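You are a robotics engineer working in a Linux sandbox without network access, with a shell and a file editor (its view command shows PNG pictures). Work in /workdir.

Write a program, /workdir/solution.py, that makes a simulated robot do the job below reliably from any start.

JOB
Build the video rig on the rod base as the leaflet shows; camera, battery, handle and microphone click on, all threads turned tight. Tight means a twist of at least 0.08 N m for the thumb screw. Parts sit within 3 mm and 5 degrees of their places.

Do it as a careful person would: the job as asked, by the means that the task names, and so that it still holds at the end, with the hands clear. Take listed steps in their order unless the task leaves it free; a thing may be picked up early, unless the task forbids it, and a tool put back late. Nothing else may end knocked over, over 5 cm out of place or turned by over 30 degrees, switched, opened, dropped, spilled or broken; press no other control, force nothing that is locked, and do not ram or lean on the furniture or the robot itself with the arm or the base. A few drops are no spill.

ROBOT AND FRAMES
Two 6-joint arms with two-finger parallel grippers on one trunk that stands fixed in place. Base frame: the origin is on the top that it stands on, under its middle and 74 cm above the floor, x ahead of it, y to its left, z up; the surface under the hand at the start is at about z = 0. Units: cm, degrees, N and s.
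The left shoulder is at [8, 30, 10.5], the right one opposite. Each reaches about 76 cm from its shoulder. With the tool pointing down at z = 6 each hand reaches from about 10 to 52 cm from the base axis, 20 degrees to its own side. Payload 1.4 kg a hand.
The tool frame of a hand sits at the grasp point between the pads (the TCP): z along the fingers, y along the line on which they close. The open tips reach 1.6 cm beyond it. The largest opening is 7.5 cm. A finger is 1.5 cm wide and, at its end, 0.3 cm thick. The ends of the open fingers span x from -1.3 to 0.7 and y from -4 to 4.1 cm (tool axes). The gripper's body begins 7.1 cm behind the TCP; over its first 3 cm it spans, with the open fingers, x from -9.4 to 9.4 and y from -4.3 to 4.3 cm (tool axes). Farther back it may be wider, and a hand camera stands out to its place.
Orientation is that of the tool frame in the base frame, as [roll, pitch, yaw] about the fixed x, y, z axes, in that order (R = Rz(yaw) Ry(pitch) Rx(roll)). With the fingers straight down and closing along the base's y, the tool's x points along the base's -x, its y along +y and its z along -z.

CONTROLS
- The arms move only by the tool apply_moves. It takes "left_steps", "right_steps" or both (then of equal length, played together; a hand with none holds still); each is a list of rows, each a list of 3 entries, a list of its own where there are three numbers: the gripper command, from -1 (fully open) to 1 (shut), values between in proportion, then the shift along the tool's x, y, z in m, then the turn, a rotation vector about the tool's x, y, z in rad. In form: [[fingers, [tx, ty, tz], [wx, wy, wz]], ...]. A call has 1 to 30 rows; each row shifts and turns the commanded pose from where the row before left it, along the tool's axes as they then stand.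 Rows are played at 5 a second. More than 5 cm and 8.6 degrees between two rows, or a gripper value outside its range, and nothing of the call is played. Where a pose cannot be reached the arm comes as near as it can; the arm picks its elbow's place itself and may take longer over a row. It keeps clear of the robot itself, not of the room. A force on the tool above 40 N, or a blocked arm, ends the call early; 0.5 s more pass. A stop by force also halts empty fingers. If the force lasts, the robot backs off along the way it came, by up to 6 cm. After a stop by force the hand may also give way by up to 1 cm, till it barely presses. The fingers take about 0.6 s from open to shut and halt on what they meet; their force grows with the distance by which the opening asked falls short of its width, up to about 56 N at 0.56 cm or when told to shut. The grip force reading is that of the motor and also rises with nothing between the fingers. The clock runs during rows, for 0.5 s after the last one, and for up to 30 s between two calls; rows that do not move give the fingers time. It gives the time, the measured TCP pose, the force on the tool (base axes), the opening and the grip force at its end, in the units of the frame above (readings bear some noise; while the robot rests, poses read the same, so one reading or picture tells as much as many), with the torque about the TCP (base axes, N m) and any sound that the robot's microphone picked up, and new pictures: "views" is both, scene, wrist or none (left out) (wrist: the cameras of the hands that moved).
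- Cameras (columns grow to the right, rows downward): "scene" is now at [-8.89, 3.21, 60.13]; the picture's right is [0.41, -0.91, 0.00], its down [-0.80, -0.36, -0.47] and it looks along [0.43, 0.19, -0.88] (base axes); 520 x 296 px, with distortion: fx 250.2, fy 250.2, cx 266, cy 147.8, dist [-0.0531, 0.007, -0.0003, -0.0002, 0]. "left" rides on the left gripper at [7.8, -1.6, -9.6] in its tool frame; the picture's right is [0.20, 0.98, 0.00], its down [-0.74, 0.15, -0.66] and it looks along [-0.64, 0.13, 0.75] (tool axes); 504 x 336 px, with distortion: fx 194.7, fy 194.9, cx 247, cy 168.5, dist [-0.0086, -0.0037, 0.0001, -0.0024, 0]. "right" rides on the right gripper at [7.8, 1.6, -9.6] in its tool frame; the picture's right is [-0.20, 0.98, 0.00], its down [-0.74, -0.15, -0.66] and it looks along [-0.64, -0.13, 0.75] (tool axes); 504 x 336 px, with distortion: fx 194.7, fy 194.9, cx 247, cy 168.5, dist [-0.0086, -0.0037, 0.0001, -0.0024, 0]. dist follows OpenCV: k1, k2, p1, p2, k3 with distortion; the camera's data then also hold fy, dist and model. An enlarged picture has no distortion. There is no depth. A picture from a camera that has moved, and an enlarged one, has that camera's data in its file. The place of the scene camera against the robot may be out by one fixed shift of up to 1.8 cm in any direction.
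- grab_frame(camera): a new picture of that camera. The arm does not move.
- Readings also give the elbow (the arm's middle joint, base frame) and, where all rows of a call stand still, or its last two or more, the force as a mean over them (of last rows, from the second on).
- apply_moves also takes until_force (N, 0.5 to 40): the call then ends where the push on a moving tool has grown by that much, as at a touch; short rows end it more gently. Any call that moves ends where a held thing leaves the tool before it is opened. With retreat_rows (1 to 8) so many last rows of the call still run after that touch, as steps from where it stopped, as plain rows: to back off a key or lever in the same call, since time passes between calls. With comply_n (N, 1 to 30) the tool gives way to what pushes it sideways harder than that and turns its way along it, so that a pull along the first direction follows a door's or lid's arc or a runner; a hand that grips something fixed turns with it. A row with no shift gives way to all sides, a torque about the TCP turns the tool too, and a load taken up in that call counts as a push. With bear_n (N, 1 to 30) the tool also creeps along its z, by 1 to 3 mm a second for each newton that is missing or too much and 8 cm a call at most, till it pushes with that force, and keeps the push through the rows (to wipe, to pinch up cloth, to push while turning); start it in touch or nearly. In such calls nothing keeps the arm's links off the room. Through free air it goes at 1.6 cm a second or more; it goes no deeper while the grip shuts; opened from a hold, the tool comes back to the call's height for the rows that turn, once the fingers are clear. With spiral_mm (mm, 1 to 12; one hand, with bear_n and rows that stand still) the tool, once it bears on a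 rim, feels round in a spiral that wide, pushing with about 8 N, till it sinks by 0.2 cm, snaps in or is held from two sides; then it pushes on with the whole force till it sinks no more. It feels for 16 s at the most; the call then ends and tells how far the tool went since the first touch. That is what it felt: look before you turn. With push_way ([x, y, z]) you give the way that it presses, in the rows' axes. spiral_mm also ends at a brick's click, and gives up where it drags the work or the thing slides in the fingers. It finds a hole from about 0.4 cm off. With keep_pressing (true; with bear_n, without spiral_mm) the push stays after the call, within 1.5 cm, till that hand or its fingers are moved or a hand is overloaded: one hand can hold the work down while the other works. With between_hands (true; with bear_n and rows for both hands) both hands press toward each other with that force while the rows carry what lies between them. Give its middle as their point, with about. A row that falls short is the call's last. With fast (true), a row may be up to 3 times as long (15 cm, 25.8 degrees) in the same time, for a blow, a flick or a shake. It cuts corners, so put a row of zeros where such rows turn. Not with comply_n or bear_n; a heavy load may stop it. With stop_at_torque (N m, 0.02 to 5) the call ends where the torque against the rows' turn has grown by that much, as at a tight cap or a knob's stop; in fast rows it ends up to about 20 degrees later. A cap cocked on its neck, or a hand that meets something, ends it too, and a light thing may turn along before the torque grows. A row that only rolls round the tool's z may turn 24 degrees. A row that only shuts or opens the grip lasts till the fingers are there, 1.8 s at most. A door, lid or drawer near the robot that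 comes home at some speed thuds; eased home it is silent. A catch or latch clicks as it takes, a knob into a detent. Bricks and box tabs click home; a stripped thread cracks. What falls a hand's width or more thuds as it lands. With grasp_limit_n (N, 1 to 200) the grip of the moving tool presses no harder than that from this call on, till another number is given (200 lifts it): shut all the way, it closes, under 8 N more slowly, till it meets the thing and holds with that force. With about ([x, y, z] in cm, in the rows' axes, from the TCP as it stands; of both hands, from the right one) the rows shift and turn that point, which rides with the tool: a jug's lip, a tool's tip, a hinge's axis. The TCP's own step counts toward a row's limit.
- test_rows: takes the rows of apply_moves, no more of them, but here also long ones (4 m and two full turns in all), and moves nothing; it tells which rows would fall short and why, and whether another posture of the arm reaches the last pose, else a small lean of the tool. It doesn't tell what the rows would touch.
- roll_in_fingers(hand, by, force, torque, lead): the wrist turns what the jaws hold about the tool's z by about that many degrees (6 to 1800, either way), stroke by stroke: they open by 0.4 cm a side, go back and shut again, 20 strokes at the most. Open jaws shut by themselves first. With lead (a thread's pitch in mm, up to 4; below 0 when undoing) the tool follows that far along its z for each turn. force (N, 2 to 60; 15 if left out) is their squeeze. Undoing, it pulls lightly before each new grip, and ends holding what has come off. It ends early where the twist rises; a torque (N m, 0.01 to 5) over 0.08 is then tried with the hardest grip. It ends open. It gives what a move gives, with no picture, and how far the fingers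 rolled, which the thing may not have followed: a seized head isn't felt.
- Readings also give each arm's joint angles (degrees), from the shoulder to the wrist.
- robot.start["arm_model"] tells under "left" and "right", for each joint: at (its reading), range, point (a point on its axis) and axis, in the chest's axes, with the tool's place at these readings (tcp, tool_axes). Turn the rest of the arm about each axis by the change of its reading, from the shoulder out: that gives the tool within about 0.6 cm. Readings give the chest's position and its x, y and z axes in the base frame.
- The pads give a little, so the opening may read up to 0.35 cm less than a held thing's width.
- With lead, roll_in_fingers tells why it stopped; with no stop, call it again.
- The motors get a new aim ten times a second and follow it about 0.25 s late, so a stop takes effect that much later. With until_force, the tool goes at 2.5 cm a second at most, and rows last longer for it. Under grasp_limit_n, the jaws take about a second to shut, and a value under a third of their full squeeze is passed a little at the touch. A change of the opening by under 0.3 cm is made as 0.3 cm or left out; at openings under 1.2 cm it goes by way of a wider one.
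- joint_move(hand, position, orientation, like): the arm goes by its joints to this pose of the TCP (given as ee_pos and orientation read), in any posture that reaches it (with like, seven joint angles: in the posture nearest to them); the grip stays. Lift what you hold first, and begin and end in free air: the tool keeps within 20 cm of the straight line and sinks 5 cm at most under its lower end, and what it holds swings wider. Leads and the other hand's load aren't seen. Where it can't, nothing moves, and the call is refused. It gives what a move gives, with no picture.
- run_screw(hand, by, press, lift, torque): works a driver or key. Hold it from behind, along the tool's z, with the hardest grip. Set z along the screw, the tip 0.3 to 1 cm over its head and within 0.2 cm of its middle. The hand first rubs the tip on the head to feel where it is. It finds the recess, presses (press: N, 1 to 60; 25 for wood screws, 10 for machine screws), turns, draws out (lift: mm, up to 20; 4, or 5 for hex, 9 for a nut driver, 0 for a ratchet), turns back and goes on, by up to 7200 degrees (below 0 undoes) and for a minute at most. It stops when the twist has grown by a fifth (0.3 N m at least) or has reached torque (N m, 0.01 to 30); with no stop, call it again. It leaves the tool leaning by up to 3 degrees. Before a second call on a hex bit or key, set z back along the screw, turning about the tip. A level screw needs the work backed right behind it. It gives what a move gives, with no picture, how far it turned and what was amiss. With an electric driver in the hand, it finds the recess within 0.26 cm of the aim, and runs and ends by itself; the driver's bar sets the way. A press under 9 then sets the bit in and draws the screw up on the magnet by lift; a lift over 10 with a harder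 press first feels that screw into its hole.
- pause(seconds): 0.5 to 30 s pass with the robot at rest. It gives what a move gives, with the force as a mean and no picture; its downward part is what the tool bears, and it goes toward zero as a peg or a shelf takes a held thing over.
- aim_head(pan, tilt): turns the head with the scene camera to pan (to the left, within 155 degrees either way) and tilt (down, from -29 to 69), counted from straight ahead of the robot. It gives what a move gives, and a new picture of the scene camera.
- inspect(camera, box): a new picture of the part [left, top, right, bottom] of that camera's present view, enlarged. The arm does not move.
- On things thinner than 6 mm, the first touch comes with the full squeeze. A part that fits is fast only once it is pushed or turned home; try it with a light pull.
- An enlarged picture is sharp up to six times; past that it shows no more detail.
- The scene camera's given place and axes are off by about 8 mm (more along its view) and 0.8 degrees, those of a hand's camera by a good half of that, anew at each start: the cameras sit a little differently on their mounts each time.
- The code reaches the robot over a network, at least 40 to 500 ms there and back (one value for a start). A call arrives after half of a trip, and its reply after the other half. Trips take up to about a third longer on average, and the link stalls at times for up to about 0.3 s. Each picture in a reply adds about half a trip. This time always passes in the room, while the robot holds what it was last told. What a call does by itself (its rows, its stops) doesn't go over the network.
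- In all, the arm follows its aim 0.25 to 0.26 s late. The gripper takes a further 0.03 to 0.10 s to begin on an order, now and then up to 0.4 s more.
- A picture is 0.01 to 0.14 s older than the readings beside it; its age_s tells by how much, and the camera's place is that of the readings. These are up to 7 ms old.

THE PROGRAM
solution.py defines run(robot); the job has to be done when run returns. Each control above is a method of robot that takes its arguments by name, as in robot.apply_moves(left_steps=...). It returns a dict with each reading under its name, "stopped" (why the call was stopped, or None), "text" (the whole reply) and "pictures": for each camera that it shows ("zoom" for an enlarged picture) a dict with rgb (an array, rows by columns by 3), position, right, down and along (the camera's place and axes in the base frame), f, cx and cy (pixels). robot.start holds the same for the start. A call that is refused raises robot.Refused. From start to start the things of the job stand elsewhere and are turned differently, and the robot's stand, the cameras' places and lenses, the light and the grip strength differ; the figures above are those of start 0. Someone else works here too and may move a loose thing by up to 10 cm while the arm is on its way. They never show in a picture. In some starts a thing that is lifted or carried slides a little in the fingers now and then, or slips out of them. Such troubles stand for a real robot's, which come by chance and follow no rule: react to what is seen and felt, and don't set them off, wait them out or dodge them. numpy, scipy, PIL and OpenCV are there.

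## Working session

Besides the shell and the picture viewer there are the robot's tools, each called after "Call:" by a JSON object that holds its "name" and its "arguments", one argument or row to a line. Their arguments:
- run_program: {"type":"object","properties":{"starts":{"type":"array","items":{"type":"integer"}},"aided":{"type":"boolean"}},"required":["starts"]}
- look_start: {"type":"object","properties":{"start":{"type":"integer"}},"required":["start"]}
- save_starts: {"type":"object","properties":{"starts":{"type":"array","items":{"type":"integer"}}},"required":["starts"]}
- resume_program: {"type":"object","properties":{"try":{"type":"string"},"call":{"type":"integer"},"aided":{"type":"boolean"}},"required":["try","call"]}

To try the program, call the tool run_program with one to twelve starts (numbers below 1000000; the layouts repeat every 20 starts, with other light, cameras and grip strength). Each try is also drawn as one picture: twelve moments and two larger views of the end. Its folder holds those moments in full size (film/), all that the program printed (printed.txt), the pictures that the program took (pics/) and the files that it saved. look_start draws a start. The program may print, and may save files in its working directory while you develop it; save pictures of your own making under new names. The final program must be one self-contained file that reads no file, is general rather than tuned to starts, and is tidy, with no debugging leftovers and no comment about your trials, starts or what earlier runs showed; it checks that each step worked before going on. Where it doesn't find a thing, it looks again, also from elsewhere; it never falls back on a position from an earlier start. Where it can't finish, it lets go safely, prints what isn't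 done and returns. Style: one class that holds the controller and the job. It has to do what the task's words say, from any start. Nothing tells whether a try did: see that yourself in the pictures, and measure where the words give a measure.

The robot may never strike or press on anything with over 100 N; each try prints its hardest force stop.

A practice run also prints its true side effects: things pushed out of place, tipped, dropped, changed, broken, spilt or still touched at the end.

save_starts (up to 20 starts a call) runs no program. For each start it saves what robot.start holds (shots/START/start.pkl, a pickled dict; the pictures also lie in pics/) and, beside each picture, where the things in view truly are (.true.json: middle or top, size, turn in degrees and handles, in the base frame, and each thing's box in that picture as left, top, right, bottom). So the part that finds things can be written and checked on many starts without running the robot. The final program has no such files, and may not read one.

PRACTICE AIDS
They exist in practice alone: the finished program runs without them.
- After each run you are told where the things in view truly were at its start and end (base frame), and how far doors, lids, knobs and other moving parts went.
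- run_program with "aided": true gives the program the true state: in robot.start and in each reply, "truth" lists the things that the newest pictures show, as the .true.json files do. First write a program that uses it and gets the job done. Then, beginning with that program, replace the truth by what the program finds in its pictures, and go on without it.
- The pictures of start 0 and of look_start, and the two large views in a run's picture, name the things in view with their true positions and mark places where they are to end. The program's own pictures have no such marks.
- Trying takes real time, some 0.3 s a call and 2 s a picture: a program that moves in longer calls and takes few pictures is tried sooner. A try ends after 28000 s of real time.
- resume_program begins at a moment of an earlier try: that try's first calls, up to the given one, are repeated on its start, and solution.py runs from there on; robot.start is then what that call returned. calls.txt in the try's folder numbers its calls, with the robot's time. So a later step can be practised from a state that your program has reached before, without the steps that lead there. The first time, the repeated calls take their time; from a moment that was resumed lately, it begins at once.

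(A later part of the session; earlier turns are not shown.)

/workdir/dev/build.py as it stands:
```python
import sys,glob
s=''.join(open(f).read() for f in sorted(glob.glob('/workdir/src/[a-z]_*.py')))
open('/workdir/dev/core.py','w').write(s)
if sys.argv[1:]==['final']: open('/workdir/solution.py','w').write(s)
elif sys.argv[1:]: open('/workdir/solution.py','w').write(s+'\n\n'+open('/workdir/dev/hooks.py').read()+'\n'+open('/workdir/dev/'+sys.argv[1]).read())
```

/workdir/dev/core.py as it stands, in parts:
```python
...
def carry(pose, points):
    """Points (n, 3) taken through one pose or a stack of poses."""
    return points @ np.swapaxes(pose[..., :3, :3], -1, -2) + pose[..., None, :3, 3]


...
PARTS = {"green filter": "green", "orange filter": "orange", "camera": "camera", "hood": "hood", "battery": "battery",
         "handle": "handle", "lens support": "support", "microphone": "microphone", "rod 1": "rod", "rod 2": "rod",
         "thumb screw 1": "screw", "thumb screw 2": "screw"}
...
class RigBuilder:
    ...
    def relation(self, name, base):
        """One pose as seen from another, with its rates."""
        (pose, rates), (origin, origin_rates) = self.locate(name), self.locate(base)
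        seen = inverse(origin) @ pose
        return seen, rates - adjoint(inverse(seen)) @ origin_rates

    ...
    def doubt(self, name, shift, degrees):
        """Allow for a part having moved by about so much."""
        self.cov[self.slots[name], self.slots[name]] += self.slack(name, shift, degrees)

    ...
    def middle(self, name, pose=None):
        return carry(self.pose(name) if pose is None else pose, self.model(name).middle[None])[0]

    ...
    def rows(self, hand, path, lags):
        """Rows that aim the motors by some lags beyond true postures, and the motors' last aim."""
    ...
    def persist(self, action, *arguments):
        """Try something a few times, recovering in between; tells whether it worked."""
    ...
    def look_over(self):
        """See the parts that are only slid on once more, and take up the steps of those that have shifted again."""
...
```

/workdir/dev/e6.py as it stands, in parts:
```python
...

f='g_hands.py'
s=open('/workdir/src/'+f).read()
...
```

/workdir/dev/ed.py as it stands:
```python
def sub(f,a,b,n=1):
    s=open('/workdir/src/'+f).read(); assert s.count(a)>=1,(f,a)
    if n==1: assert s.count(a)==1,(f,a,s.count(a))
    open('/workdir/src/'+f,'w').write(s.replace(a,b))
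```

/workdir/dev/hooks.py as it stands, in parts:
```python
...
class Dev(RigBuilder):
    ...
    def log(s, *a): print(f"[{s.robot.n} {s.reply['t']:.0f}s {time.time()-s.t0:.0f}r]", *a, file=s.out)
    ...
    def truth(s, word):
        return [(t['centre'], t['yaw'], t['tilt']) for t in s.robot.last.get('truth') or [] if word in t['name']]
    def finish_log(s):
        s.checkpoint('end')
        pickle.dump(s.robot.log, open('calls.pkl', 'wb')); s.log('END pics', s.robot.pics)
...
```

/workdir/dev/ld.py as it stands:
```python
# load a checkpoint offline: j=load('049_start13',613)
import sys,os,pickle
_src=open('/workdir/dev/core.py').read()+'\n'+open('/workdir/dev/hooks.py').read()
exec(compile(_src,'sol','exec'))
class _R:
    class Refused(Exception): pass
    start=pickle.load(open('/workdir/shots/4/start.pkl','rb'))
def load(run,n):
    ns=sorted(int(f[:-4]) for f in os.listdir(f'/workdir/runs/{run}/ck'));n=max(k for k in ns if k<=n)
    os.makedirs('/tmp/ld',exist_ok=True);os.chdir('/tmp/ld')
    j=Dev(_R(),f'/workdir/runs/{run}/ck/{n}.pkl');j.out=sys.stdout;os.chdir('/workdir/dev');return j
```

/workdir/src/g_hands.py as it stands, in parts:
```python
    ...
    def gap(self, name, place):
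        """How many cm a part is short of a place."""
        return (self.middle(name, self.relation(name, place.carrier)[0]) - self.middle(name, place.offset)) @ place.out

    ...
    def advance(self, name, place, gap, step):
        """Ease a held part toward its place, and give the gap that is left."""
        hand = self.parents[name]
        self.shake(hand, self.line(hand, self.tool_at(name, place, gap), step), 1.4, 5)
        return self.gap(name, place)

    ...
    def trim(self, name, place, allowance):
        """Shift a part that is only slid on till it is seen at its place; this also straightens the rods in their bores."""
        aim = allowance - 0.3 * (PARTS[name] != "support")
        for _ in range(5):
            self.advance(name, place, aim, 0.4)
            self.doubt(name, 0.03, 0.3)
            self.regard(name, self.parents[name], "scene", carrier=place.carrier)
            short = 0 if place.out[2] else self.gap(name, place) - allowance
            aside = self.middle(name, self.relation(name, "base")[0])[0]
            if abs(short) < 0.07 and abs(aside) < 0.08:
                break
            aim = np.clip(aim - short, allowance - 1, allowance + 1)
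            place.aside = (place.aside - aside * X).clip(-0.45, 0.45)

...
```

```bash
cd /workdir/dev; grep "TRUTH\|LEFT\|CRASH\|VERIFY\|TROUBLE\|advance to -" ../runs/053_start33/log.txt | cut -c1-250 | sed 's/, -90.0, [01])//g'
```

```text
[670 1735s 16r]   advance to -0.34 got 0.04 lag [-0.19  0.12  0.18 -0.5   0.42 -0.3 ] F [0.1, 0.0, -1.3] side [-0.02 -0.04  0.12] [0.55 0.04 0.18]
[671 1735s 17r] TRUTH aside [ 0.  0. -0.] est [-0.03 16.86  7.05] [([30.1, 18.8, 6.9]] [([43.0, 17.2, 5.8]] [([43.0, 22.8, 5.8]]
[680 1742s 29r] LEFT hood [ 0.1  13.65  1.68 -0.02  0.   -0.01] off [0.1  0.69] [([30.1, 18.9, 6.8]]
[717 1829s 109r]   advance to -0.34 got 0.07 lag [-0.11  0.33  0.48 -0.28  0.15 -0.26] F [-2.4, -0.1, 1.2] side [ 0.12  0.12 -0.01] [-0.02 -0.53  0.05]
[718 1829s 110r] TRUTH aside [0. 0. 0.] est [ 0.21 14.78  9.36] [([30.1, 18.9, 6.8]] [([30.1, 16.6, 9.4]] [([43.0, 22.8, 5.8]]
[721 1833s 117r]   advance to -0.34 got 0.08 lag [-0.07  0.11  0.57  0.29  0.18 -0.45] F [0.5, 0.4, 1.3] side [ 0.05 -0.03 -0.  ] [-0.1  -0.9  -0.18]
[722 1833s 118r] TRUTH aside [-0.29  0.    0.  ] est [ 0.17 14.6   9.38] [([30.1, 18.9, 6.8]] [([30.1, 16.7, 9.4], -90.0, 2)] [([43.0, 22.8, 5.8]]
[725 1838s 125r]   advance to -0.34 got 0.12 lag [-0.02  0.16  0.45  0.75  0.57 -0.48] F [1.4, -0.7, 1.4] side [ 0.03 -0.04 -0.01] [ 0.   -1.41 -0.12]
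[726 1838s 126r] TRUTH aside [-0.45  0.    0.  ] est [ 0.19 14.59  9.42] [([30.0, 18.9, 6.8]] [([30.0, 16.6, 9.4], -90.0, 2)] [([43.0, 22.8, 5.8]]
[729 1842s 134r]   advance to -0.34 got 0.09 lag [ 0.08  0.37  0.23  0.75  0.69 -0.17] F [1.2, 0.1, 2.0] side [-0.08 -0.08 -0.01] [-0.07 -1.46 -0.01]
[730 1842s 134r] TRUTH aside [-0.45  0.    0.  ] est [ 0.07 14.55  9.4 ] [([30.0, 18.9, 6.8]] [([29.9, 16.6, 9.4], -90.0, 2)] [([43.0, 22.8, 5.8]]
[733 1846s 143r]   advance to -0.34 got 0.10 lag [-0.01  0.23  0.38  0.59  0.73 -0.23] F [0.0, 0.7, 0.2] side [-0.03  0.01 -0.01] [ 0.07 -1.35  0.13]
[734 1846s 144r] TRUTH aside [-0.45  0.    0.  ] est [ 0.1  14.65  9.39] [([29.9, 18.9, 6.8]] [([29.8, 16.6, 9.4], -90.0, 2)] [([43.0, 22.8, 5.8]]
[743 1853s 158r] LEFT green filter [ 0.04 14.76  4.59 -0.   -0.    0.01] off [0.19 0.78] [([29.9, 16.7, 9.3], -90.0, 2)]
[780 1939s 240r]   advance to -0.34 got 0.17 lag [-0.19  0.56  0.47 -0.27  0.08 -0.35] F [-0.7, 0.6, 1.5] side [ 0.11  0.16 -0.01] [-0.1  -0.7   0.06]
[781 1939s 240r] TRUTH aside [0. 0. 0.] est [ 0.16 16.6   9.45] [([30.0, 18.9, 6.8]] [([30.0, 16.6, 9.3]] [([30.0, 18.4, 9.4], -90.0, 2)]
[784 1943s 248r]   advance to -0.34 got 0.10 lag [ 0.01  0.38  0.43  0.1   0.03 -0.14] F [0.6, -0.2, 1.9] side [ 0.02 -0.09 -0.01] [-0.31 -0.8  -0.14]
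[785 1943s 248r] TRUTH aside [-0.14  0.    0.  ] est [ 0.07 16.32  9.4 ] [([30.0, 18.9, 6.8]] [([30.0, 16.6, 9.3]] [([30.0, 18.5, 9.4], -90.0, 2)]
[788 1947s 255r]   advance to -0.34 got 0.16 lag [ 0.03  0.5   0.34  0.35  0.47 -0.27] F [0.2, 0.4, 1.4] side [ 0.01 -0.   -0.01] [-0.03 -1.23 -0.06]
[789 1947s 256r] TRUTH aside [-0.25  0.    0.  ] est [ 0.09 16.42  9.46] [([30.0, 18.9, 6.8]] [([30.0, 16.6, 9.3]] [([30.0, 18.4, 9.4], -90.0, 2)]
[792 1951s 263r]   advance to -0.34 got 0.16 lag [ 0.02  0.65  0.11  0.73  0.56 -0.15] F [0.8, 0.0, 1.7] side [-0.03 -0.01 -0.01] [-0.17 -1.53  0.08]
[793 1951s 264r] TRUTH aside [-0.35  0.    0.  ] est [ 0.06 16.4   9.46] [([30.0, 18.9, 6.8]] [([30.0, 16.6, 9.3]] [([29.9, 18.4, 9.4], -90.0, 2)]
[796 1955s 271r]   advance to -0.34 got 0.15 lag [-0.03  0.5   0.22  0.74  0.78 -0.17] F [-0.4, -0.4, 0.5] side [-0.04  0.07 -0.02] [ 0.03 -1.58  0.27]
[797 1955s 272r] TRUTH aside [-0.45  0.    0.  ] est [ 0.06 16.49  9.46] [([29.9, 18.9, 6.8]] [([29.9, 16.6, 9.3]] [([29.9, 18.4, 9.4], -90.0, 2)]
[806 1963s 285r] LEFT orange filter [-0.12 16.4   4.52 -0.    0.02 -0.  ] off [0.13 1.76] [([30.0, 18.4, 9.3]]
[813 1987s 299r] VERIFY hood True [-0.08 13.58  1.73 -0.02  0.01  0.  ] error 0.27 [([30.0, 18.9, 6.8]]
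[817 1991s 304r] VERIFY green filter True [-0.08 14.45  4.67 -0.02  0.01  0.  ] error 0.26 [([30.0, 16.5, 9.3]]
[821 1996s 309r] VERIFY orange filter True [ 0.01 16.32  4.62 -0.01  0.    0.  ] error 0.25 [([30.0, 18.4, 9.3]]
```

```bash
cd /workdir/dev; python3 - <<'EOF'
from ed import sub
f='g_hands.py'
sub(f,'''        aim = allowance - 0.3 * (PARTS[name] != "support")
        for _ in range(5):
            self.advance(name, place, aim, 0.4)
            self.doubt(name, 0.03, 0.3)
            self.regard(name, self.parents[name], "scene", carrier=place.carrier)
            short = 0 if place.out[2] else self.gap(name, place) - allowance
            aside = self.middle(name, self.relation(name, "base")[0])[0]
            if abs(short) < 0.07 and abs(aside) < 0.08:
                break
''','''        rider = name if place.carrier == "base" else place.carrier
        aim = allowance - 0.3 * (PARTS[name] != "support")
        for _ in range(5):
            self.advance(name, place, aim, 0.4)
            self.doubt(name, 0.05, 0.5)
            if rider != name:
                self.doubt(rider, 0.3, 1.5)
            self.regard(name, self.parents[name], "scene", carrier=place.carrier)
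            short = self.gap(name, place) - allowance if rider == name else 0
            aside = self.middle(rider, self.relation(rider, "base")[0])[0]
            if abs(short) < 0.07 and abs(aside) < 0.09:
                break
''')
EOF
cat > x6.py <<'EOF'
class J(Dev):
    def regard(j,name,*a,**k):
        g=Dev.regard(j,name,*a,**k)
        if name in j.entered: j.log('TRUTH aside',j.entered[name].to.aside,'est',j.middle('hood',j.relation('hood','base')[0]),j.truth('hood'),j.truth('green'),j.truth('orange'))
        return g
def run(robot):
    import traceback
    j=J(robot,'/workdir/runs/050_start33/ck/668.pkl');j.patience=3
    try:
        with contextlib.redirect_stdout(j.out):
            place=j.entered['hood'].to;place.offset[1,3]=13.65
            for step in ('hood','green filter','orange filter'): j.persist(j.fit,step)
            j.look_over()
    except BaseException: j.log('CRASH', traceback.format_exc()[-900:])
    finally: j.finish_log()
EOF
python3 build.py x6.py
```

```text
(no output)
```

Call:
{"name": "resume_program", "arguments": {
  "try": "050_start33",
  "call": 668,
  "aided": true
}}

```text
start 33: the program ran to its end; ended at 1981 s after 123 calls; force stops 0; side effects: none; picture: runs/054_start33/film.png
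truly, at the start (base frame, cm): rig rod middle [33.6, 40.0, 2.3], turned -90.0 degrees; rig rod middle [44.3, 46.9, 1.5], turned 180.0 degrees; lens support middle [28.5, 21.7, 2.8], turned -125.0 degrees; matte box hood middle [22.0, 43.1, 6.1], turned -104.0 degrees; orange filter slide middle [43.0, 22.8, 5.8], turned -90.0 degrees; green filter slide middle [43.0, 17.2, 5.8], turned -90.0 degrees; thumb screw middle [44.0, 0.8, 1.7], turned -87.0 degrees; thumb screw middle [36.0, 23.3, 1.8], turned 151.0 degrees; box camera middle [22.9, -20.6, 3.6], turned 175.0 degrees; block battery middle [45.1, -24.7, 2.8], turned -167.0 degrees; top handle middle [36.3, -33.9, 1.9], turned -12.0 degrees; rig microphone middle [45.5, -12.6, 2.3], turned -29.0 degrees; white lead middle [42.0, -38.0, 0.3]; green lead middle [42.0, -41.5, 0.3]; yellow lead middle [42.0, -45.0, 0.3]; white plug middle [25.0, -38.0, 0.6], turned -90.0 degrees
truly, at the end (base frame, cm): rig rod middle [33.0, 12.5, 2.9], turned 89.0 degrees; rig rod middle [27.0, 12.5, 2.9], turned 89.0 degrees; lens support middle [30.0, 13.4, 3.6], turned -90.0 degrees; matte box hood middle [30.2, 18.9, 6.8], turned -91.0 degrees; orange filter slide middle [30.2, 18.5, 9.3], turned -91.0 degrees; green filter slide middle [30.2, 16.7, 9.3], turned -91.0 degrees; thumb screw middle [27.0, 9.4, 5.2], turned -117.0 degrees; thumb screw middle [33.0, 9.4, 5.2], turned 6.0 degrees; box camera middle [30.0, 6.7, 8.1], turned -90.0 degrees; block battery middle [45.1, -24.8, 2.8], turned -167.0 degrees; top handle middle [36.3, -34.0, 1.9], turned -11.0 degrees; rig microphone middle [45.5, -12.6, 2.3], turned -28.0 degrees; rod base middle [30.0, 2.0, 2.8], turned -90.0 degrees; video rig work board middle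 [35.5, 8.5, 1.5], turned -90.0 degrees; video rig leaflet middle [64.7, 10.2, 13.3], turned -91.0 degrees
```

```bash
cd /workdir/dev; grep "TRUTH\|LEFT\|CRASH\|VERIFY\|TROUBLE" ../runs/054_start33/log.txt | cut -c1-250 | sed 's/, -90.0, [01])//g'
```

```text
[672 1736s 20r] TRUTH aside [ 0.  0. -0.] est [-0.05 16.85  7.06] [([30.1, 18.8, 6.9], -91.0, 1)] [([43.0, 17.2, 5.8]] [([43.0, 22.8, 5.8]]
[679 1744s 30r] TRUTH aside [ 0.  0. -0.] est [ 0.01 16.95  6.95] [([30.1, 18.9, 6.8]] [([43.0, 17.2, 5.8]] [([43.0, 22.8, 5.8]]
[679 1744s 30r] LEFT hood [ 0.08 13.66  1.68 -0.01  0.01 -0.01] off [0.1  0.69] [([30.1, 18.9, 6.8]]
[721 1839s 119r] TRUTH aside [0. 0. 0.] est [ 0.02 16.92  6.99] [([30.1, 18.9, 6.8]] [([30.1, 16.7, 9.4], -91.0, 1)] [([43.0, 22.8, 5.8]]
[728 1846s 131r] TRUTH aside [0. 0. 0.] est [ 0.03 16.93  7.02] [([30.1, 18.9, 6.8]] [([30.2, 16.6, 9.3]] [([43.0, 22.8, 5.8]]
[728 1846s 131r] LEFT green filter [-0.11 14.63  4.55 -0.    0.05 -0.02] off [0.21 3.03] [([30.2, 16.6, 9.3]]
[768 1933s 224r] TRUTH aside [0. 0. 0.] est [ 0.02 16.95  7.02] [([30.1, 18.9, 6.8], -91.0, 1)] [([30.2, 16.7, 9.3], -91.0, 1)] [([30.2, 18.5, 9.3], -91.0, 1)]
[775 1941s 237r] TRUTH aside [0. 0. 0.] est [ 0.07 16.96  7.  ] [([30.2, 18.9, 6.8], -91.0, 1)] [([30.2, 16.7, 9.3], -91.0, 1)] [([30.2, 18.5, 9.3], -91.0, 1)]
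[775 1941s 237r] LEFT orange filter [ 0.21 16.6   4.57  0.01  0.   -0.01] off [0.22 1.36] [([30.2, 18.5, 9.3], -91.0, 1)]
[782 1970s 253r] TRUTH aside [ 0.  0. -0.] est [ 0.09 16.94  7.01] [([30.2, 18.9, 6.8], -91.0, 1)] [([30.2, 16.7, 9.3], -91.0, 1)] [([30.2, 18.5, 9.3], -91.0, 1)]
[783 1970s 254r] TRUTH aside [ 0.  0. -0.] est [ 0.1  16.94  7.02] [([30.2, 18.9, 6.8], -91.0, 1)] [([30.2, 16.7, 9.3], -91.0, 1)] [([30.2, 18.5, 9.3], -91.0, 1)]
[783 1970s 254r] VERIFY hood True [ 0.09 13.67  1.71 -0.02  0.   -0.01] error 0.65 [([30.2, 18.9, 6.8], -91.0, 1)]
[786 1974s 258r] TRUTH aside [0. 0. 0.] est [ 0.12 16.96  7.02] [([30.2, 18.9, 6.8], -91.0, 1)] [([30.2, 16.7, 9.3], -91.0, 1)] [([30.2, 18.5, 9.3], -91.0, 1)]
[787 1974s 259r] TRUTH aside [0. 0. 0.] est [ 0.13 16.96  7.02] [([30.2, 18.9, 6.8], -91.0, 1)] [([30.2, 16.7, 9.3], -91.0, 1)] [([30.2, 18.5, 9.3], -91.0, 1)]
[787 1974s 259r] VERIFY green filter True [ 0.07 14.56  5.14 -0.02  0.   -0.01] error 1.48 [([30.2, 16.7, 9.3], -91.0, 1)]
[790 1979s 263r] TRUTH aside [0. 0. 0.] est [ 0.13 16.95  7.01] [([30.2, 18.9, 6.8], -91.0, 1)] [([30.2, 16.7, 9.3], -91.0, 1)] [([30.2, 18.5, 9.3], -91.0, 1)]
[791 1979s 265r] TRUTH aside [0. 0. 0.] est [ 0.13 16.95  7.01] [([30.2, 18.9, 6.8], -91.0, 1)] [([30.2, 16.7, 9.3], -91.0, 1)] [([30.2, 18.5, 9.3], -91.0, 1)]
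[791 1979s 265r] VERIFY orange filter True [ 0.25 16.53  4.87  0.   -0.01 -0.01] error 0.89 [([30.2, 18.5, 9.3], -91.0, 1)]
```

```bash
cd /workdir/dev; cat > t54.py <<'EOF'
from ld import *
import re
E={}
for run in sorted(glob.glob('/workdir/runs/050_*')+glob.glob('/workdir/runs/049_*')):
    c=pickle.load(open(run+'/calls.pkl','rb'));T={};last={}
    for n,name,k,r in c:
        for t in r.get('truth') or []:
            if 'centre' in t: last[t['name']]=t
        T[n]=dict(last)
    txt=open(run+'/log.txt').read();rows=[]
    for m in re.finditer(r'^\[(\d+) .*?\] CHECKPOINT (STEP (green filter|orange filter|battery|handle)|end)',txt,re.M):
        n=int(m.group(1));d=pickle.load(open(f'{run}/ck/{n}.pkl','rb'))
        for nm,tn,mid in (('hood','matte box hood',(0,3.17,5.205)),('lens support','lens support',(0,0,2)),('camera','box camera',(0,3.85,3.29))):
            if nm in d['entered'] and d['parents'][nm]=='base':
                b=T[n]['rod base'];e=carry(d['values'][nm],np.array([mid]))[0];t=np.array(T[n][tn]['centre'])-[*b['centre'][:2],0]
                E.setdefault(nm,[]).append(e-t)
                if nm=='hood': rows.append((e[0],t[0]))
    if rows: print(run[14:],np.array(rows).T.round(2).tolist())
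for k,v in E.items(): print(k,np.mean(v,0),np.std(v,0))
EOF
python3 t54.py
```

```text
049_start1 [[-0.02, -0.01, 0.1, 0.1, 0.13], [0.0, 0.1, 0.1, 0.1, 0.1]]
049_start12 [[-0.02, -0.05, 0.0, 0.0, 0.0], [-0.1, 0.0, 0.0, 0.0, 0.0]]
049_start13 [[0.01, 0.01, 0.08, 0.08, 0.08, 0.08, 0.09, 0.09, 0.09, 0.09, 0.09, 0.09, 0.09], [0.0, 0.0, 0.0, 0.0, 0.0, 0.0, 0.0, 0.0, 0.0, 0.0, 0.0, 0.0, 0.0]]
049_start14 [[-0.02, 0.0, 0.06, 0.06, 0.06, 0.06, 0.07, 0.07, 0.07], [0.2, 0.2, 0.2, 0.2, 0.2, 0.2, 0.2, 0.2, 0.2]]
049_start15 [[0.0, 0.02, 0.08, 0.09, 0.13], [0.1, 0.1, 0.1, 0.1, 0.1]]
049_start16 [[-0.04, -0.03, 0.09, 0.09, 0.11], [0.0, 0.1, 0.1, 0.1, 0.1]]
049_start17 [[-0.02, -0.01, 0.08, 0.08, 0.08, 0.09], [0.0, 0.1, 0.1, 0.1, 0.1, 0.1]]
049_start19 [[-0.03, -0.02, 0.12, 0.13, 0.15], [0.0, 0.1, 0.2, 0.2, 0.2]]
049_start3 [[0.01, 0.02, 0.07, 0.07, 0.09], [0.1, 0.1, 0.1, 0.1, 0.1]]
049_start7 [[-0.03, 0.02, -0.05, -0.06, -0.07, -0.06, -0.06], [0.1, 0.1, -0.1, 0.0, 0.0, 0.0, 0.0]]
050_start20 [[-0.03, -0.01, 0.07, 0.08, 0.08], [-0.1, 0.0, 0.1, 0.1, 0.1]]
050_start22 [[0.01, 0.02, 0.1, 0.1, 0.11], [0.1, 0.1, 0.1, 0.1, 0.1]]
050_start24 [[-0.01, -0.05, -0.08, -0.08, -0.06], [-0.2, -0.2, -0.2, -0.2, -0.2]]
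050_start25 [[-0.02, 0.03, 0.1, 0.11, 0.15], [0.1, 0.1, 0.2, 0.2, 0.2]]
050_start27 [[-0.03, -0.01, -0.05, -0.07, -0.07, -0.0, -0.03], [0.0, 0.1, 0.0, 0.0, 0.0, 0.0, 0.0]]
050_start28 [[-0.02, -0.02, 0.06, 0.06, 0.1], [0.1, 0.1, 0.1, 0.1, 0.1]]
050_start29 [[-0.04, -0.02, 0.04, 0.05, 0.06], [0.0, 0.0, 0.1, 0.1, 0.1]]
050_start30 [[-0.02, 0.03, 0.08, 0.05, 0.02, 0.03, 0.08, 0.09], [0.1, 0.1, 0.1, 0.1, 0.1, 0.1, 0.1, 0.1]]
050_start31 [[-0.03, -0.03, 0.04, 0.06, 0.09], [0.0, 0.1, 0.2, 0.2, 0.2]]
050_start33 [[-0.0, 0.02, 0.11, 0.12, 0.13], [0.1, 0.1, 0.1, 0.1, 0.2]]
050_start34 [[0.03, 0.03, -0.01, 0.01, 0.01, 0.01, 0.03, 0.01, 0.0, -0.0], [0.2, 0.2, 0.1, 0.1, 0.1, 0.1, 0.2, 0.2, 0.2, 0.2]]
050_start38 [[-0.04, -0.07, -0.09, -0.09, -0.09, -0.05], [0.0, -0.1, -0.1, -0.1, -0.1, -0.1]]
hood [-0.04  0.03  0.16] [0.08 0.04 0.04]
lens support [-0.05  0.02  0.06] [0.05 0.05 0.02]
camera [ 0.02 -0.03  0.04] [0.03 0.01 0.02]
```

```bash
cd /workdir/dev; python3 - <<'EOF'
import pickle,glob,collections
cnt=collections.defaultdict(collections.Counter)
for run in sorted(glob.glob('/workdir/runs/050_*')):
    c=pickle.load(open(run+'/calls.pkl','rb'))
    for n,name,k,r in c[-300:]:
        for t in r.get('truth') or []:
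            if t['name'] in('matte box hood','rig rod','lens support','green filter slide','orange filter slide','rod base','box camera','thumb screw') and 'centre' in t: cnt[t['name']][(t['centre'][2],tuple(t['foot_top_z']),t['tilt'] if t['name']!='rig rod' else 0,tuple(t['size']))]+=1
for k,v in cnt.items(): print(k,v.most_common(5))
EOF
```

```text
rig rod [((2.9, (2.1, 3.8), 0, (14.0, 1.5, 1.5)), 4197), ((2.9, (1.9, 4.0), 0, (14.0, 1.5, 1.5)), 2093), ((2.9, (1.8, 4.1), 0, (14.0, 1.5, 1.5)), 900), ((3.0, (2.0, 4.0), 0, (14.0, 1.5, 1.5)), 4), ((3.0, (2.1, 3.8), 0, (14.0, 1.5, 1.5)), 3)]
lens support [((3.6, (1.6, 5.6), 1, (1.8, 8.6, 4.0)), 3600)]
matte box hood [((6.8, (1.5, 12.2), 1, (6.4, 10.8, 10.6)), 3576), ((6.8, (1.4, 12.2), 1, (6.4, 10.8, 10.6)), 16), ((6.9, (1.5, 12.3), 1, (6.4, 10.8, 10.6)), 5), ((6.8, (1.4, 12.3), 2, (6.4, 10.8, 10.6)), 2), ((6.8, (1.5, 12.1), 1, (6.4, 10.8, 10.6)), 1)]
orange filter slide [((9.3, (4.6, 14.0), 1, (0.6, 7.0, 9.4)), 3090), ((9.3, (4.6, 14.0), 2, (0.6, 7.0, 9.4)), 242), ((5.8, (1.1, 10.5), 0, (0.6, 7.0, 9.4)), 70), ((9.4, (4.6, 14.2), 2, (0.6, 7.0, 9.4)), 10), ((16.9, (12.2, 21.7), 1, (0.6, 7.0, 9.4)), 8)]
green filter slide [((9.3, (4.6, 14.0), 1, (0.6, 7.0, 9.4)), 3438), ((9.3, (4.6, 14.1), 1, (0.6, 7.0, 9.4)), 127), ((9.4, (4.6, 14.1), 1, (0.6, 7.0, 9.4)), 16), ((9.4, (4.6, 14.2), 2, (0.6, 7.0, 9.4)), 12), ((9.4, (4.6, 14.2), 1, (0.6, 7.0, 9.4)), 3)]
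thumb screw [((5.2, (3.8, 6.6), 0, (1.9, 1.9, 2.8)), 7193)]
box camera [((8.1, (4.3, 12.0), 0, (15.0, 5.6, 7.8)), 3600)]
rod base [((2.8, (0.8, 4.8), 0, (18.0, 11.6, 4.0)), 2883)]
```

```bash
cd /workdir; ls; ls dev | head -100; wc -l src/*.py; ls runs | tail -20
```

```text
dev
pics
runs
shots
solution.py
src
src_045
src_050
start0
__pycache__
arm.pkl
blind.py
boot.py
boot2.py
build.py
core.py
core047.py
db.pkl
dt.sh
e1.py
e2.py
e3.py
e4.py
e5.py
e6.py
ed.py
fin.py
fit.py
geo.py
hooks.py
hooks047.py
hv.pkl
ib.py
idset
k2.py
kin.py
lay.py
ld.py
leaf.pkl
lg.sh
mkset.py
models.py
mont.py
ov.py
pp.py
replay.py
sm.sh
snaps.py
sol050.py
st.py
t10.py
t11.py
t12.py
t13.py
t14.py
t15.py
t16.py
t17.py
t18.py
t19.py
t2.py
t20.py
t21.py
t22.py
t23.py
t24.py
t25.py
t26.py
t27.py
t28.py
t29.py
t3.py
t30.py
t31.py
t32.py
t33.py
t34.py
t35.py
t36.py
t37.py
t38.py
t39.py
t4.py
t40.py
t41.py
t42.py
t43.py
t44.py
t45.py
t46.py
t47.py
t48.py
t49.py
t5.py
t50.py
t51.py
t52.py
t53.py
t54.py
t6.py
t7.py
t8.py
t9.py
viz.py
vset.pkl
vt.py
x1.py
x2.py
x3.py
   498 src/a_geo.py
   182 src/b_arm.py
   307 src/c_parts.py
   486 src/d_belief.py
   225 src/e_move.py
   209 src/f_plan.py
   359 src/g_hands.py
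   275 src/h_job.py
  2541 total
049_start18
049_start19
049_start3
049_start7
050_start20
050_start22
050_start24
050_start25
050_start27
050_start28
050_start29
050_start30
050_start31
050_start33
050_start34
050_start38
051_start33
052_start33
053_start33
054_start33
```

```bash
cd /workdir; cat src/g_hands.py
```

```text
    # ------------------------------------------------------------ taking and leaving

    def regard(self, name, *cameras, carrier=None, least=0.6):
        """Look closely at a part and at what is around it; tells whether the part was seen."""
        views = [self.take(camera, self.outline_of(name, 2.0), 6.0 if camera == "scene" else 3.0) for camera in cameras]
        self.observe_bench(views)
        for other in {carrier, self.parents[name]} & set(PARTS) & set(self.parts):
            self.doubt(other, 0.02, 0.1)
            self.follow(views, other, SLIPS[:1])
        carried = self.parents[name] in HANDS and name not in self.entered
        return self.follow(views, name, SLIPS if carried else SLIPS[:2], least)

    def review(self, name, hand, carrier=None):
        """Look at a part and its place with a hand's camera and the head's; tells whether the part was seen."""
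        self.observe_bench([self.take(hand)])
        return self.regard(name, hand, "scene", carrier=carrier)

    def confirm(self, name):
        """Look at a part with the free hands' cameras, from several sides if need be; tells whether it was seen.

        A loose part that does not show as expected is looked for afresh around there.
        """
        middle, used = self.middle(name), []
        for hand in sorted(2 * HANDS, key=lambda hand: SIDE[hand] * (self.values["stand"][1, 3] - middle[1])):
            if self.held(hand) or not self.peer(hand, middle, 23, used):
                continue
            if self.regard(name, hand, "scene", least=0.7) and self.regard(name, hand, least=0.75):
                return True
            if name not in self.entered and self.shows(hand, name) > 0.6:
                self.refuted[name] = carry(self.pose(name), self.model(name).solids[self.parts[name].key].middle[None])[0]
                self.forget(name)
                self.search([self.take(hand)], [name])
                return name in self.parts and self.regard(name, hand, "scene")
        self.park(*HANDS)
        return self.regard(name, "scene", least=0.75)

    def seize(self, name, move):
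        """Close a hand on a part."""
        hand, kind = move.hand, self.parts[name]

        def tool(back):
            return self.pose(name) @ move.grasp @ frame(-back * Z)
        self.set_fingers(hand, kind.opening(move.width))
        self.travel(hand, self.joints_for(hand, tool(APPROACH), 16))
        for back in (2.0, 0.0):
            self.doubt(name, 0.1, 0.5)
            before = tool(0)
            seen = self.regard(name, hand, *{self.parents[name]} & set(HANDS), least=kind.faintest + 0.25)
            if not seen or max(np.divide(apart(before, tool(0)), (1.5, 20))) > 1:
                raise RuntimeError(f"the {name} is not where it was")
            self.slide(hand, self.within_reach(hand, tool(back), 8), 0.6, 16)
        self.settle(hand, self.within_reach(hand, tool(0), 8), 0.1)
        self.set_fingers(hand, 0, grasp_limit_n=200)
        self.handled.add(name)
        if self.opening(hand) < EMPTY or abs(self.opening(hand) + 0.1 - move.width) > 0.3 + 0.05 * move.width:
            self.set_fingers(hand, kind.opening(move.width))
            raise RuntimeError(f"the fingers did not close on the {name}")
        self.attach(name, hand)
        offset = to_twist(self.values[name] @ move.grasp) * [1, 0, 1, 0, 1, 0]
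        play = (0.02, 0.15) if kind.firm else (0.1, 2)
        self.add(name, hand, from_twist(offset) @ inverse(move.grasp), looseness(kind, np.eye(4), *play))
        self.doubt(name, 0.1, 2)

    def pick(self, name, move):
        """Take a part from where it lies or from the other hand."""
        giver = self.parents[name]
        self.seize(name, move)
        if giver in HANDS:
            self.relax(*HANDS)
            self.set_fingers(giver, self.parts[name].opening(self.opening(giver) + 0.1))
            self.withdraw(giver)
        else:
            self.relax(move.hand)
            self.slide(move.hand, shifted(self.pose(move.hand), 3.5 * Z), 0.6, 16)
        self.doubt(name, 0.1, 1.5)
        self.regard(name, move.hand, giver if giver in HANDS else "scene")

    def withdraw(self, hand):
        self.slide(hand, self.pose(hand) @ frame(-APPROACH * Z), 0.8, 16)

    def hand_over(self, name, move):
        """Hold a part out and take it with the other hand."""
        giver = self.parents[name]
        self.travel(giver, self.meeting(name, giver, inverse(self.values[name]), move.grasp))
        self.doubt(name, 0.15, 2.5)
        self.regard(name, giver, "scene")
        self.pick(name, move)

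    def short_of(self, place, gap):
        """The pose of a part that is so many cm short of a place."""
        return self.pose(place.carrier) @ shifted(place.offset, gap * place.out)

    def gap(self, name, place):
        """How many cm a part is short of a place."""
        return (self.middle(name, self.relation(name, place.carrier)[0]) - self.middle(name, place.offset)) @ place.out

    def tool_at(self, name, place, gap):
        """The tool's pose that sets a held part straight before its place, which is near by."""
        if apart(self.pose(name), self.short_of(place, gap))[1] > 12:
            raise RuntimeError(f"the {name} has turned in the fingers")
        return shifted(self.short_of(place, gap), place.aside) @ inverse(self.values[name])

    def front(self, name, place):
        """The points of a part that go first into a place."""
        points = self.model(name).points
        ahead = points @ (place.out @ place.offset[:3, :3])
        return points[ahead < ahead.min() + 0.3]

    def line_up(self, name, place, gap, tolerance):
        """Bring the front of a held part right before its opening."""
        self.settle(self.parents[name], self.tool_at(name, place, place.depth + gap), tolerance,
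                    carry(self.values[name], self.front(name, place)), place.out)

    def advance(self, name, place, gap, step):
        """Ease a held part toward its place, and give the gap that is left."""
        hand = self.parents[name]
        self.shake(hand, self.line(hand, self.tool_at(name, place, gap), step), 1.4, 5)
        return self.gap(name, place)

    def has_slid(self, name, hold):
        return max(np.divide(apart(hold, inverse(self.values[name])), (0.6, 6))) > 1

    def present(self, name, place):
        """Carry a part to just before its place; tells whether it still lies in the fingers as planned."""
        hand, hold = self.parents[name], inverse(self.values[name])
        self.travel(hand, self.joints_for(hand, self.short_of(place, place.depth + 1.5) @ hold))
        self.doubt(name, 0.15, 2.5)
        self.review(name, hand, place.carrier)
        if self.has_slid(name, hold):
            return False
        self.line_up(name, place, 0.7, 1.0)
        if not self.review(name, hand, place.carrier) and place.depth:
            raise RuntimeError(f"the {name} is not to be seen in the fingers")
        return True

    def look_across(self, name, place):
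        """Have the other hand's camera look at a part and its opening from the side."""
        hand = self.parents[name]
        point = carry(self.pose(name), self.front(name, place)).mean(0)
        along = unit(point - self.pose(hand + " camera")[:3, 3])
        if any(self.peer(other_hand(hand), point, reach, [], along) for reach in (23, 28, 33)):
            self.observe_bench([self.take(other_hand(hand))])
            self.regard(name, other_hand(hand), hand, "scene", carrier=place.carrier)
            self.park(other_hand(hand))

    def enter(self, name, place):
        """Ease the front of a held part into its opening; where it catches, look again and try beside that.

        Tells whether it is in, or else has to be taken anew.
        """
        hand, hold, first = self.parents[name], inverse(self.values[name]), unit(np.cross(place.out, X))
        stages = [(0.65, min(0.3, place.depth / 4))] + [(1.3, 0.75)] * int(place.depth > 2)
        for attempt, radius in enumerate(3 * [0] + 3 * [0.13] + 3 * [0.2]):
            angle = np.radians(120 * attempt + 60 * (attempt // 6))
            place.aside = radius * (np.cos(angle) * first + np.sin(angle) * np.cross(place.out, first))
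            self.line_up(name, place, 0.35, 0.06)
            if all(self.advance(name, place, place.depth - push, 0.2) < place.depth - need for push, need in stages):
                return True
            self.relax(hand)
            self.doubt(name, 0.05, 1.5)
            self.review(name, hand, place.carrier)
            self.retreat(name, place)
            if self.has_slid(name, hold):
                return False
            if attempt in (1, 4):
                self.doubt(name, 0.1, 1.0)
                self.look_across(name, place)
        raise RuntimeError(f"the {name} did not go in")

    def retreat(self, name, place):
        """Draw a held part straight out of its opening."""
        hand, left = self.parents[name], place.depth + 0.6 - self.gap(name, place)
        if left > 0:
            self.shake(hand, self.line(hand, shifted(self.pose(hand), left * unit(place.way)), 0.4), 1.4, 5)
        self.entered.pop(name, None)

    def put(self, name, move):
        """Set a held part down at a place, or fit it there; tells whether it got so far."""
        self.relabel(name, move.turn)
        move.grasp = move.turn @ move.grasp
        move.to.aside = np.zeros(3)
        if not self.present(name, move.to) or move.to.depth and not self.enter(name, move.to):
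            return False
        if move.to.step:
            self.entered[name] = move
        self.finish(name, move.to)
        self.leave(name, move)
        return True

    def finish(self, name, place, allowance=-0.04):
        """Take a part that has entered its place the rest of the way."""
        kind = PARTS[name] if place.step else None
        if kind == "screw":
            return self.screw_in(name, place)
        if place.depth > 2 and not self.deepen(name, place):
            return
        if kind in ("support", "hood", "green", "orange"):
            self.trim(name, place, allowance)
        else:
            self.advance(name, place, -0.8 if kind == "rod" else -0.3 if place.depth else -0.45, 0.5)

    def trim(self, name, place, allowance):
        """Shift a part that is only slid on till it is seen at its place; this also straightens the rods in their bores."""
        rider = name if place.carrier == "base" else place.carrier
        aim = allowance - 0.3 * (PARTS[name] != "support")
        for _ in range(5):
            self.advance(name, place, aim, 0.4)
            self.doubt(name, 0.05, 0.5)
            if rider != name:
                self.doubt(rider, 0.3, 1.5)
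            self.regard(name, self.parents[name], "scene", carrier=place.carrier)
            short = self.gap(name, place) - allowance if rider == name else 0
            aside = self.middle(rider, self.relation(rider, "base")[0])[0]
            if abs(short) < 0.07 and abs(aside) < 0.09:
                break
            aim = np.clip(aim - short, allowance - 1, allowance + 1)
            place.aside = (place.aside - aside * X).clip(-0.45, 0.45)

    def deepen(self, name, place):
        """Feed a part in bit by bit; where it sticks, ease off and see how it lies.

        Tells whether it is all but home, or else had better be let go and taken again.
        """
        hand, stalls = self.parents[name], 0
        if PARTS[name] in ("rod", "green", "orange"):
            self.set_fingers(hand, 0, grasp_limit_n=6)
        for _ in range(12):
            aim = max(self.gap(name, place) - 1.3, 0)
            stalls = stalls + 1 if self.advance(name, place, aim, 0.4) > aim + 0.6 else 0
            if stalls:
                self.relax(hand)
                self.doubt(name, 0.1, 2.0)
                self.review(name, hand, place.carrier)
                if stalls > 1 and PARTS[name] == "rod" and self.gap(name, place) < place.depth - 1.2:
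                    return False
                self.advance(name, place, min(self.gap(name, place) + 0.5, place.depth - 0.6), 0.3)
            elif aim < 0.4:
                return True
        raise RuntimeError(f"the {name} sticks")

    def release(self, name, place):
        """Take it that a part now rests at a place, where it may have sunk in."""
        gap = min(self.gap(name, place), 0.2 if place.out[2] else np.inf)
        pose = shifted(place.offset, gap * place.out)
        play = (0.04 + 0.2 * place.out, 0.7) if place.depth > 2 else (0.15, 2.5)
        self.add(name, place.carrier, pose, looseness(self.parts[name], pose, *play))

    def leave(self, name, move):
        """Let go of a part at its place and see where it has come to rest."""
        hand = move.hand
        if self.held(hand):
            self.release(name, move.to)
            self.relax(hand)
            self.set_fingers(hand, 0, grasp_limit_n=3)
            self.set_fingers(hand, self.parts[name].opening(move.width))
        self.withdraw(hand)
        if not self.review(name, hand):
            raise RuntimeError(f"the {name} did not stay where it was put")
        if not move.to.depth:
            self.ground(name)
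            if not self.lies_steadily(name):
                raise RuntimeError(f"the {name} has toppled")

    # ------------------------------------------------------------ fastening

    def screw_in(self, name, place):
        """Run a thumb screw down stroke by stroke, then have its twist measured."""
        hand, kind = self.parents[name], self.parts[name]
        turns = frame(axes=turn(2, np.radians(np.arange(0, 360, 7.5))) @ turn(1, np.pi))
        for stroke in range(30):
            seat = self.short_of(place, 0)[:3, 3]
            middle = seat * [1, 1, 0] + (self.pose(name)[2, 3] + 1.85) * Z
            turns = turns[np.argsort(self.joints_for(hand, shifted(turns, middle))[:, 5])]
            postures = self.joints_for(hand, shifted(turns, middle))
            free = np.flatnonzero((leeway(postures) > 3) & (self.room(hand, postures, 3.0, [name]) > 0.3))
            spans = [span for span in np.split(free, np.flatnonzero(np.diff(free) > 1) + 1) if len(span) > 3]
            if not spans:
                raise RuntimeError(f"no room to turn the {name}")
            span = min(spans, key=lambda span: np.abs(postures[span, 5] - self.joints(hand)[5]).min())[:30]
            self.wind(hand, postures, span[0])
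            self.set_fingers(hand, 0, grasp_limit_n=20)
            path = self.joints_for(hand, shifted(turns[span], middle - np.outer(np.linspace(0.1, 0.25, len(span)), Z)))
            rows = self.rows(hand, path, np.sign(np.gradient(path, axis=0)) * FRICTION_LAG)
            resisted = self.play({hand: rows}, stop_at_torque=0.1) or self.lag(hand)[5] > np.radians(1)
            if stroke == 0:
                self.add(name, "base", shifted(place.offset, (middle - seat - 1.85) * Z), looseness(kind, np.eye(4), 0.05, 2))
            self.set_fingers(hand, 3.0)
            self.doubt(name, 0.1, 2.5)
            if not self.regard(name, hand):
                raise RuntimeError(f"the {name} is not in its hole")
            if self.gap(name, place) < (0.15 if resisted else 0) and self.tighten(hand, postures, span[len(span) // 3]):
                return self.tight.add(name)
        raise RuntimeError(f"the {name} did not come tight")

    def wind(self, hand, postures, index):
        """Turn the wrist through some postures, from the nearest one to this one."""
        now = np.abs(postures[:, 5] - self.joints(hand)[5]).argmin()
        self.drive(hand, postures[np.linspace(now, index, abs(now - index) + 1).round().astype(int)])

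    def tighten(self, hand, postures, index):
        """Twist a thumb screw on from one of some postures; tells whether the twist rose well above what counts as tight."""
        self.wind(hand, postures, index)
        self.settle(hand, self.values["stand"] @ skeleton(hand, postures[index])[2] @ self.values[hand], 0.1)
        reply = self.note(self.robot.roll_in_fingers(hand=hand, by=120, force=15, torque=0.14, lead=0.8))
        self.aims[hand] = self.motors[hand]
        self.set_fingers(hand, 3.0, grasp_limit_n=200)
        return "rose to the torque" in (reply["stopped"] or "")

    def pressing_pose(self, name, spot, tried):
        """The hand and the tool's pose that set the lowest corner of the fingertips on a spot and bend the arm least."""
        yaw, lean, side = np.radians(corners(np.arange(-180, 180, 15), np.arange(-45, 46, 5), np.arange(-45, 46, 5))).T
        axes = turn(2, yaw) @ turn(1, np.pi - lean) @ turn(0, side)
        tips = FINGERTIP - TIP_CORNER * np.clip(4 * axes[:, 2], -1, 1)
        tools, offers = frame(spot - np.einsum("nij,nj->ni", axes, tips), axes), []
        for hand in HANDS:
            joints, above = self.joints_for(hand, tools), self.joints_for(hand, shifted(tools, 2.5 * Z))
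            lags = lags_for(hand, joints, 30)
            costs = np.degrees(np.abs(lags).max(1)) + 40 * (1 + axes[:, 2, 2])
            costs += 2 * np.linalg.norm(above - self.joints(hand), axis=1) + 30 * tried.count(hand)
            order = np.argsort(costs)
            order = order[np.min([leeway(at[order]) for at in (joints, above, joints + lags)], 0) > 0.5][:150]
            if len(order):
                clear = ((self.room(hand, joints[order], 0.0, [name], None, 1.0, True) > 0.6)
                         & (self.room(hand, self.joints_for(hand, shifted(tools[order], 0.3 * Z)), 0.0, (), None, 1.0, True) > 0.12))
                offers += [(costs[index], hand, tools[index]) for index in order[clear][:1]]
        if not offers:
            raise RuntimeError(f"no way to press on the {name}")
        return min(offers, key=lambda offer: offer[0])[1:]

    def clicked(self, name):
        """Whether as many snaps have been heard as there are parts that click on, up to this one."""
        return self.snaps > list(PRESS_POINTS).index(name)

    def click(self, name, tried):
        """Press a part straight down with the fingertips, harder and harder, till it is heard to snap."""
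        hand, tool = self.pressing_pose(name, carry(self.pose(name), np.array([PRESS_POINTS[name]]))[0], tried)
        tried.append(hand)
        held_at = inverse(self.pose(name)) @ tool
        self.travel(hand, self.joints_for(hand, shifted(tool, 2.5 * Z)))
        self.set_fingers(hand, 0, grasp_limit_n=200)
        self.review(name, hand)
        tool = self.pose(name) @ held_at
        self.settle(hand, shifted(tool, 0.6 * Z), 0.1, FINGERTIP[None], Z)
        self.shake(hand, self.line(hand, shifted(tool, -0.8 * Z), 0.3), 1.4, 5)
        posture, touch, force = self.joints(hand), self.pose(hand), 4
        while not self.clicked(name) and force < 34 and np.linalg.norm((self.pose(hand) - touch)[:2, 3]) < 1.0:
            self.push(hand, posture, np.r_[np.linspace(force, force + 5, 4), 2 * [force + 5]])
            force += 5
        self.push(hand, posture, np.linspace(force, 0, 8))
        self.slide(hand, shifted(self.pose(hand), 2.5 * Z), 0.6, 16)
        self.doubt(name, 0.15, 1.0)
        if not self.review(name, hand) and not self.clicked(name):
            raise RuntimeError(f"the {name} did not stay on its seat")

    def push(self, hand, posture, forces):
        lags = np.outer(forces, lags_for(hand, posture, 1))
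        lags *= np.minimum(1, np.where(lags > 0, UPPER - posture, posture - LOWER).clip(0.01) / np.abs(lags).clip(1e-6)).min(1)[:, None]
        self.play({hand: self.rows(hand, np.array(len(forces) * [posture]), lags)})
```

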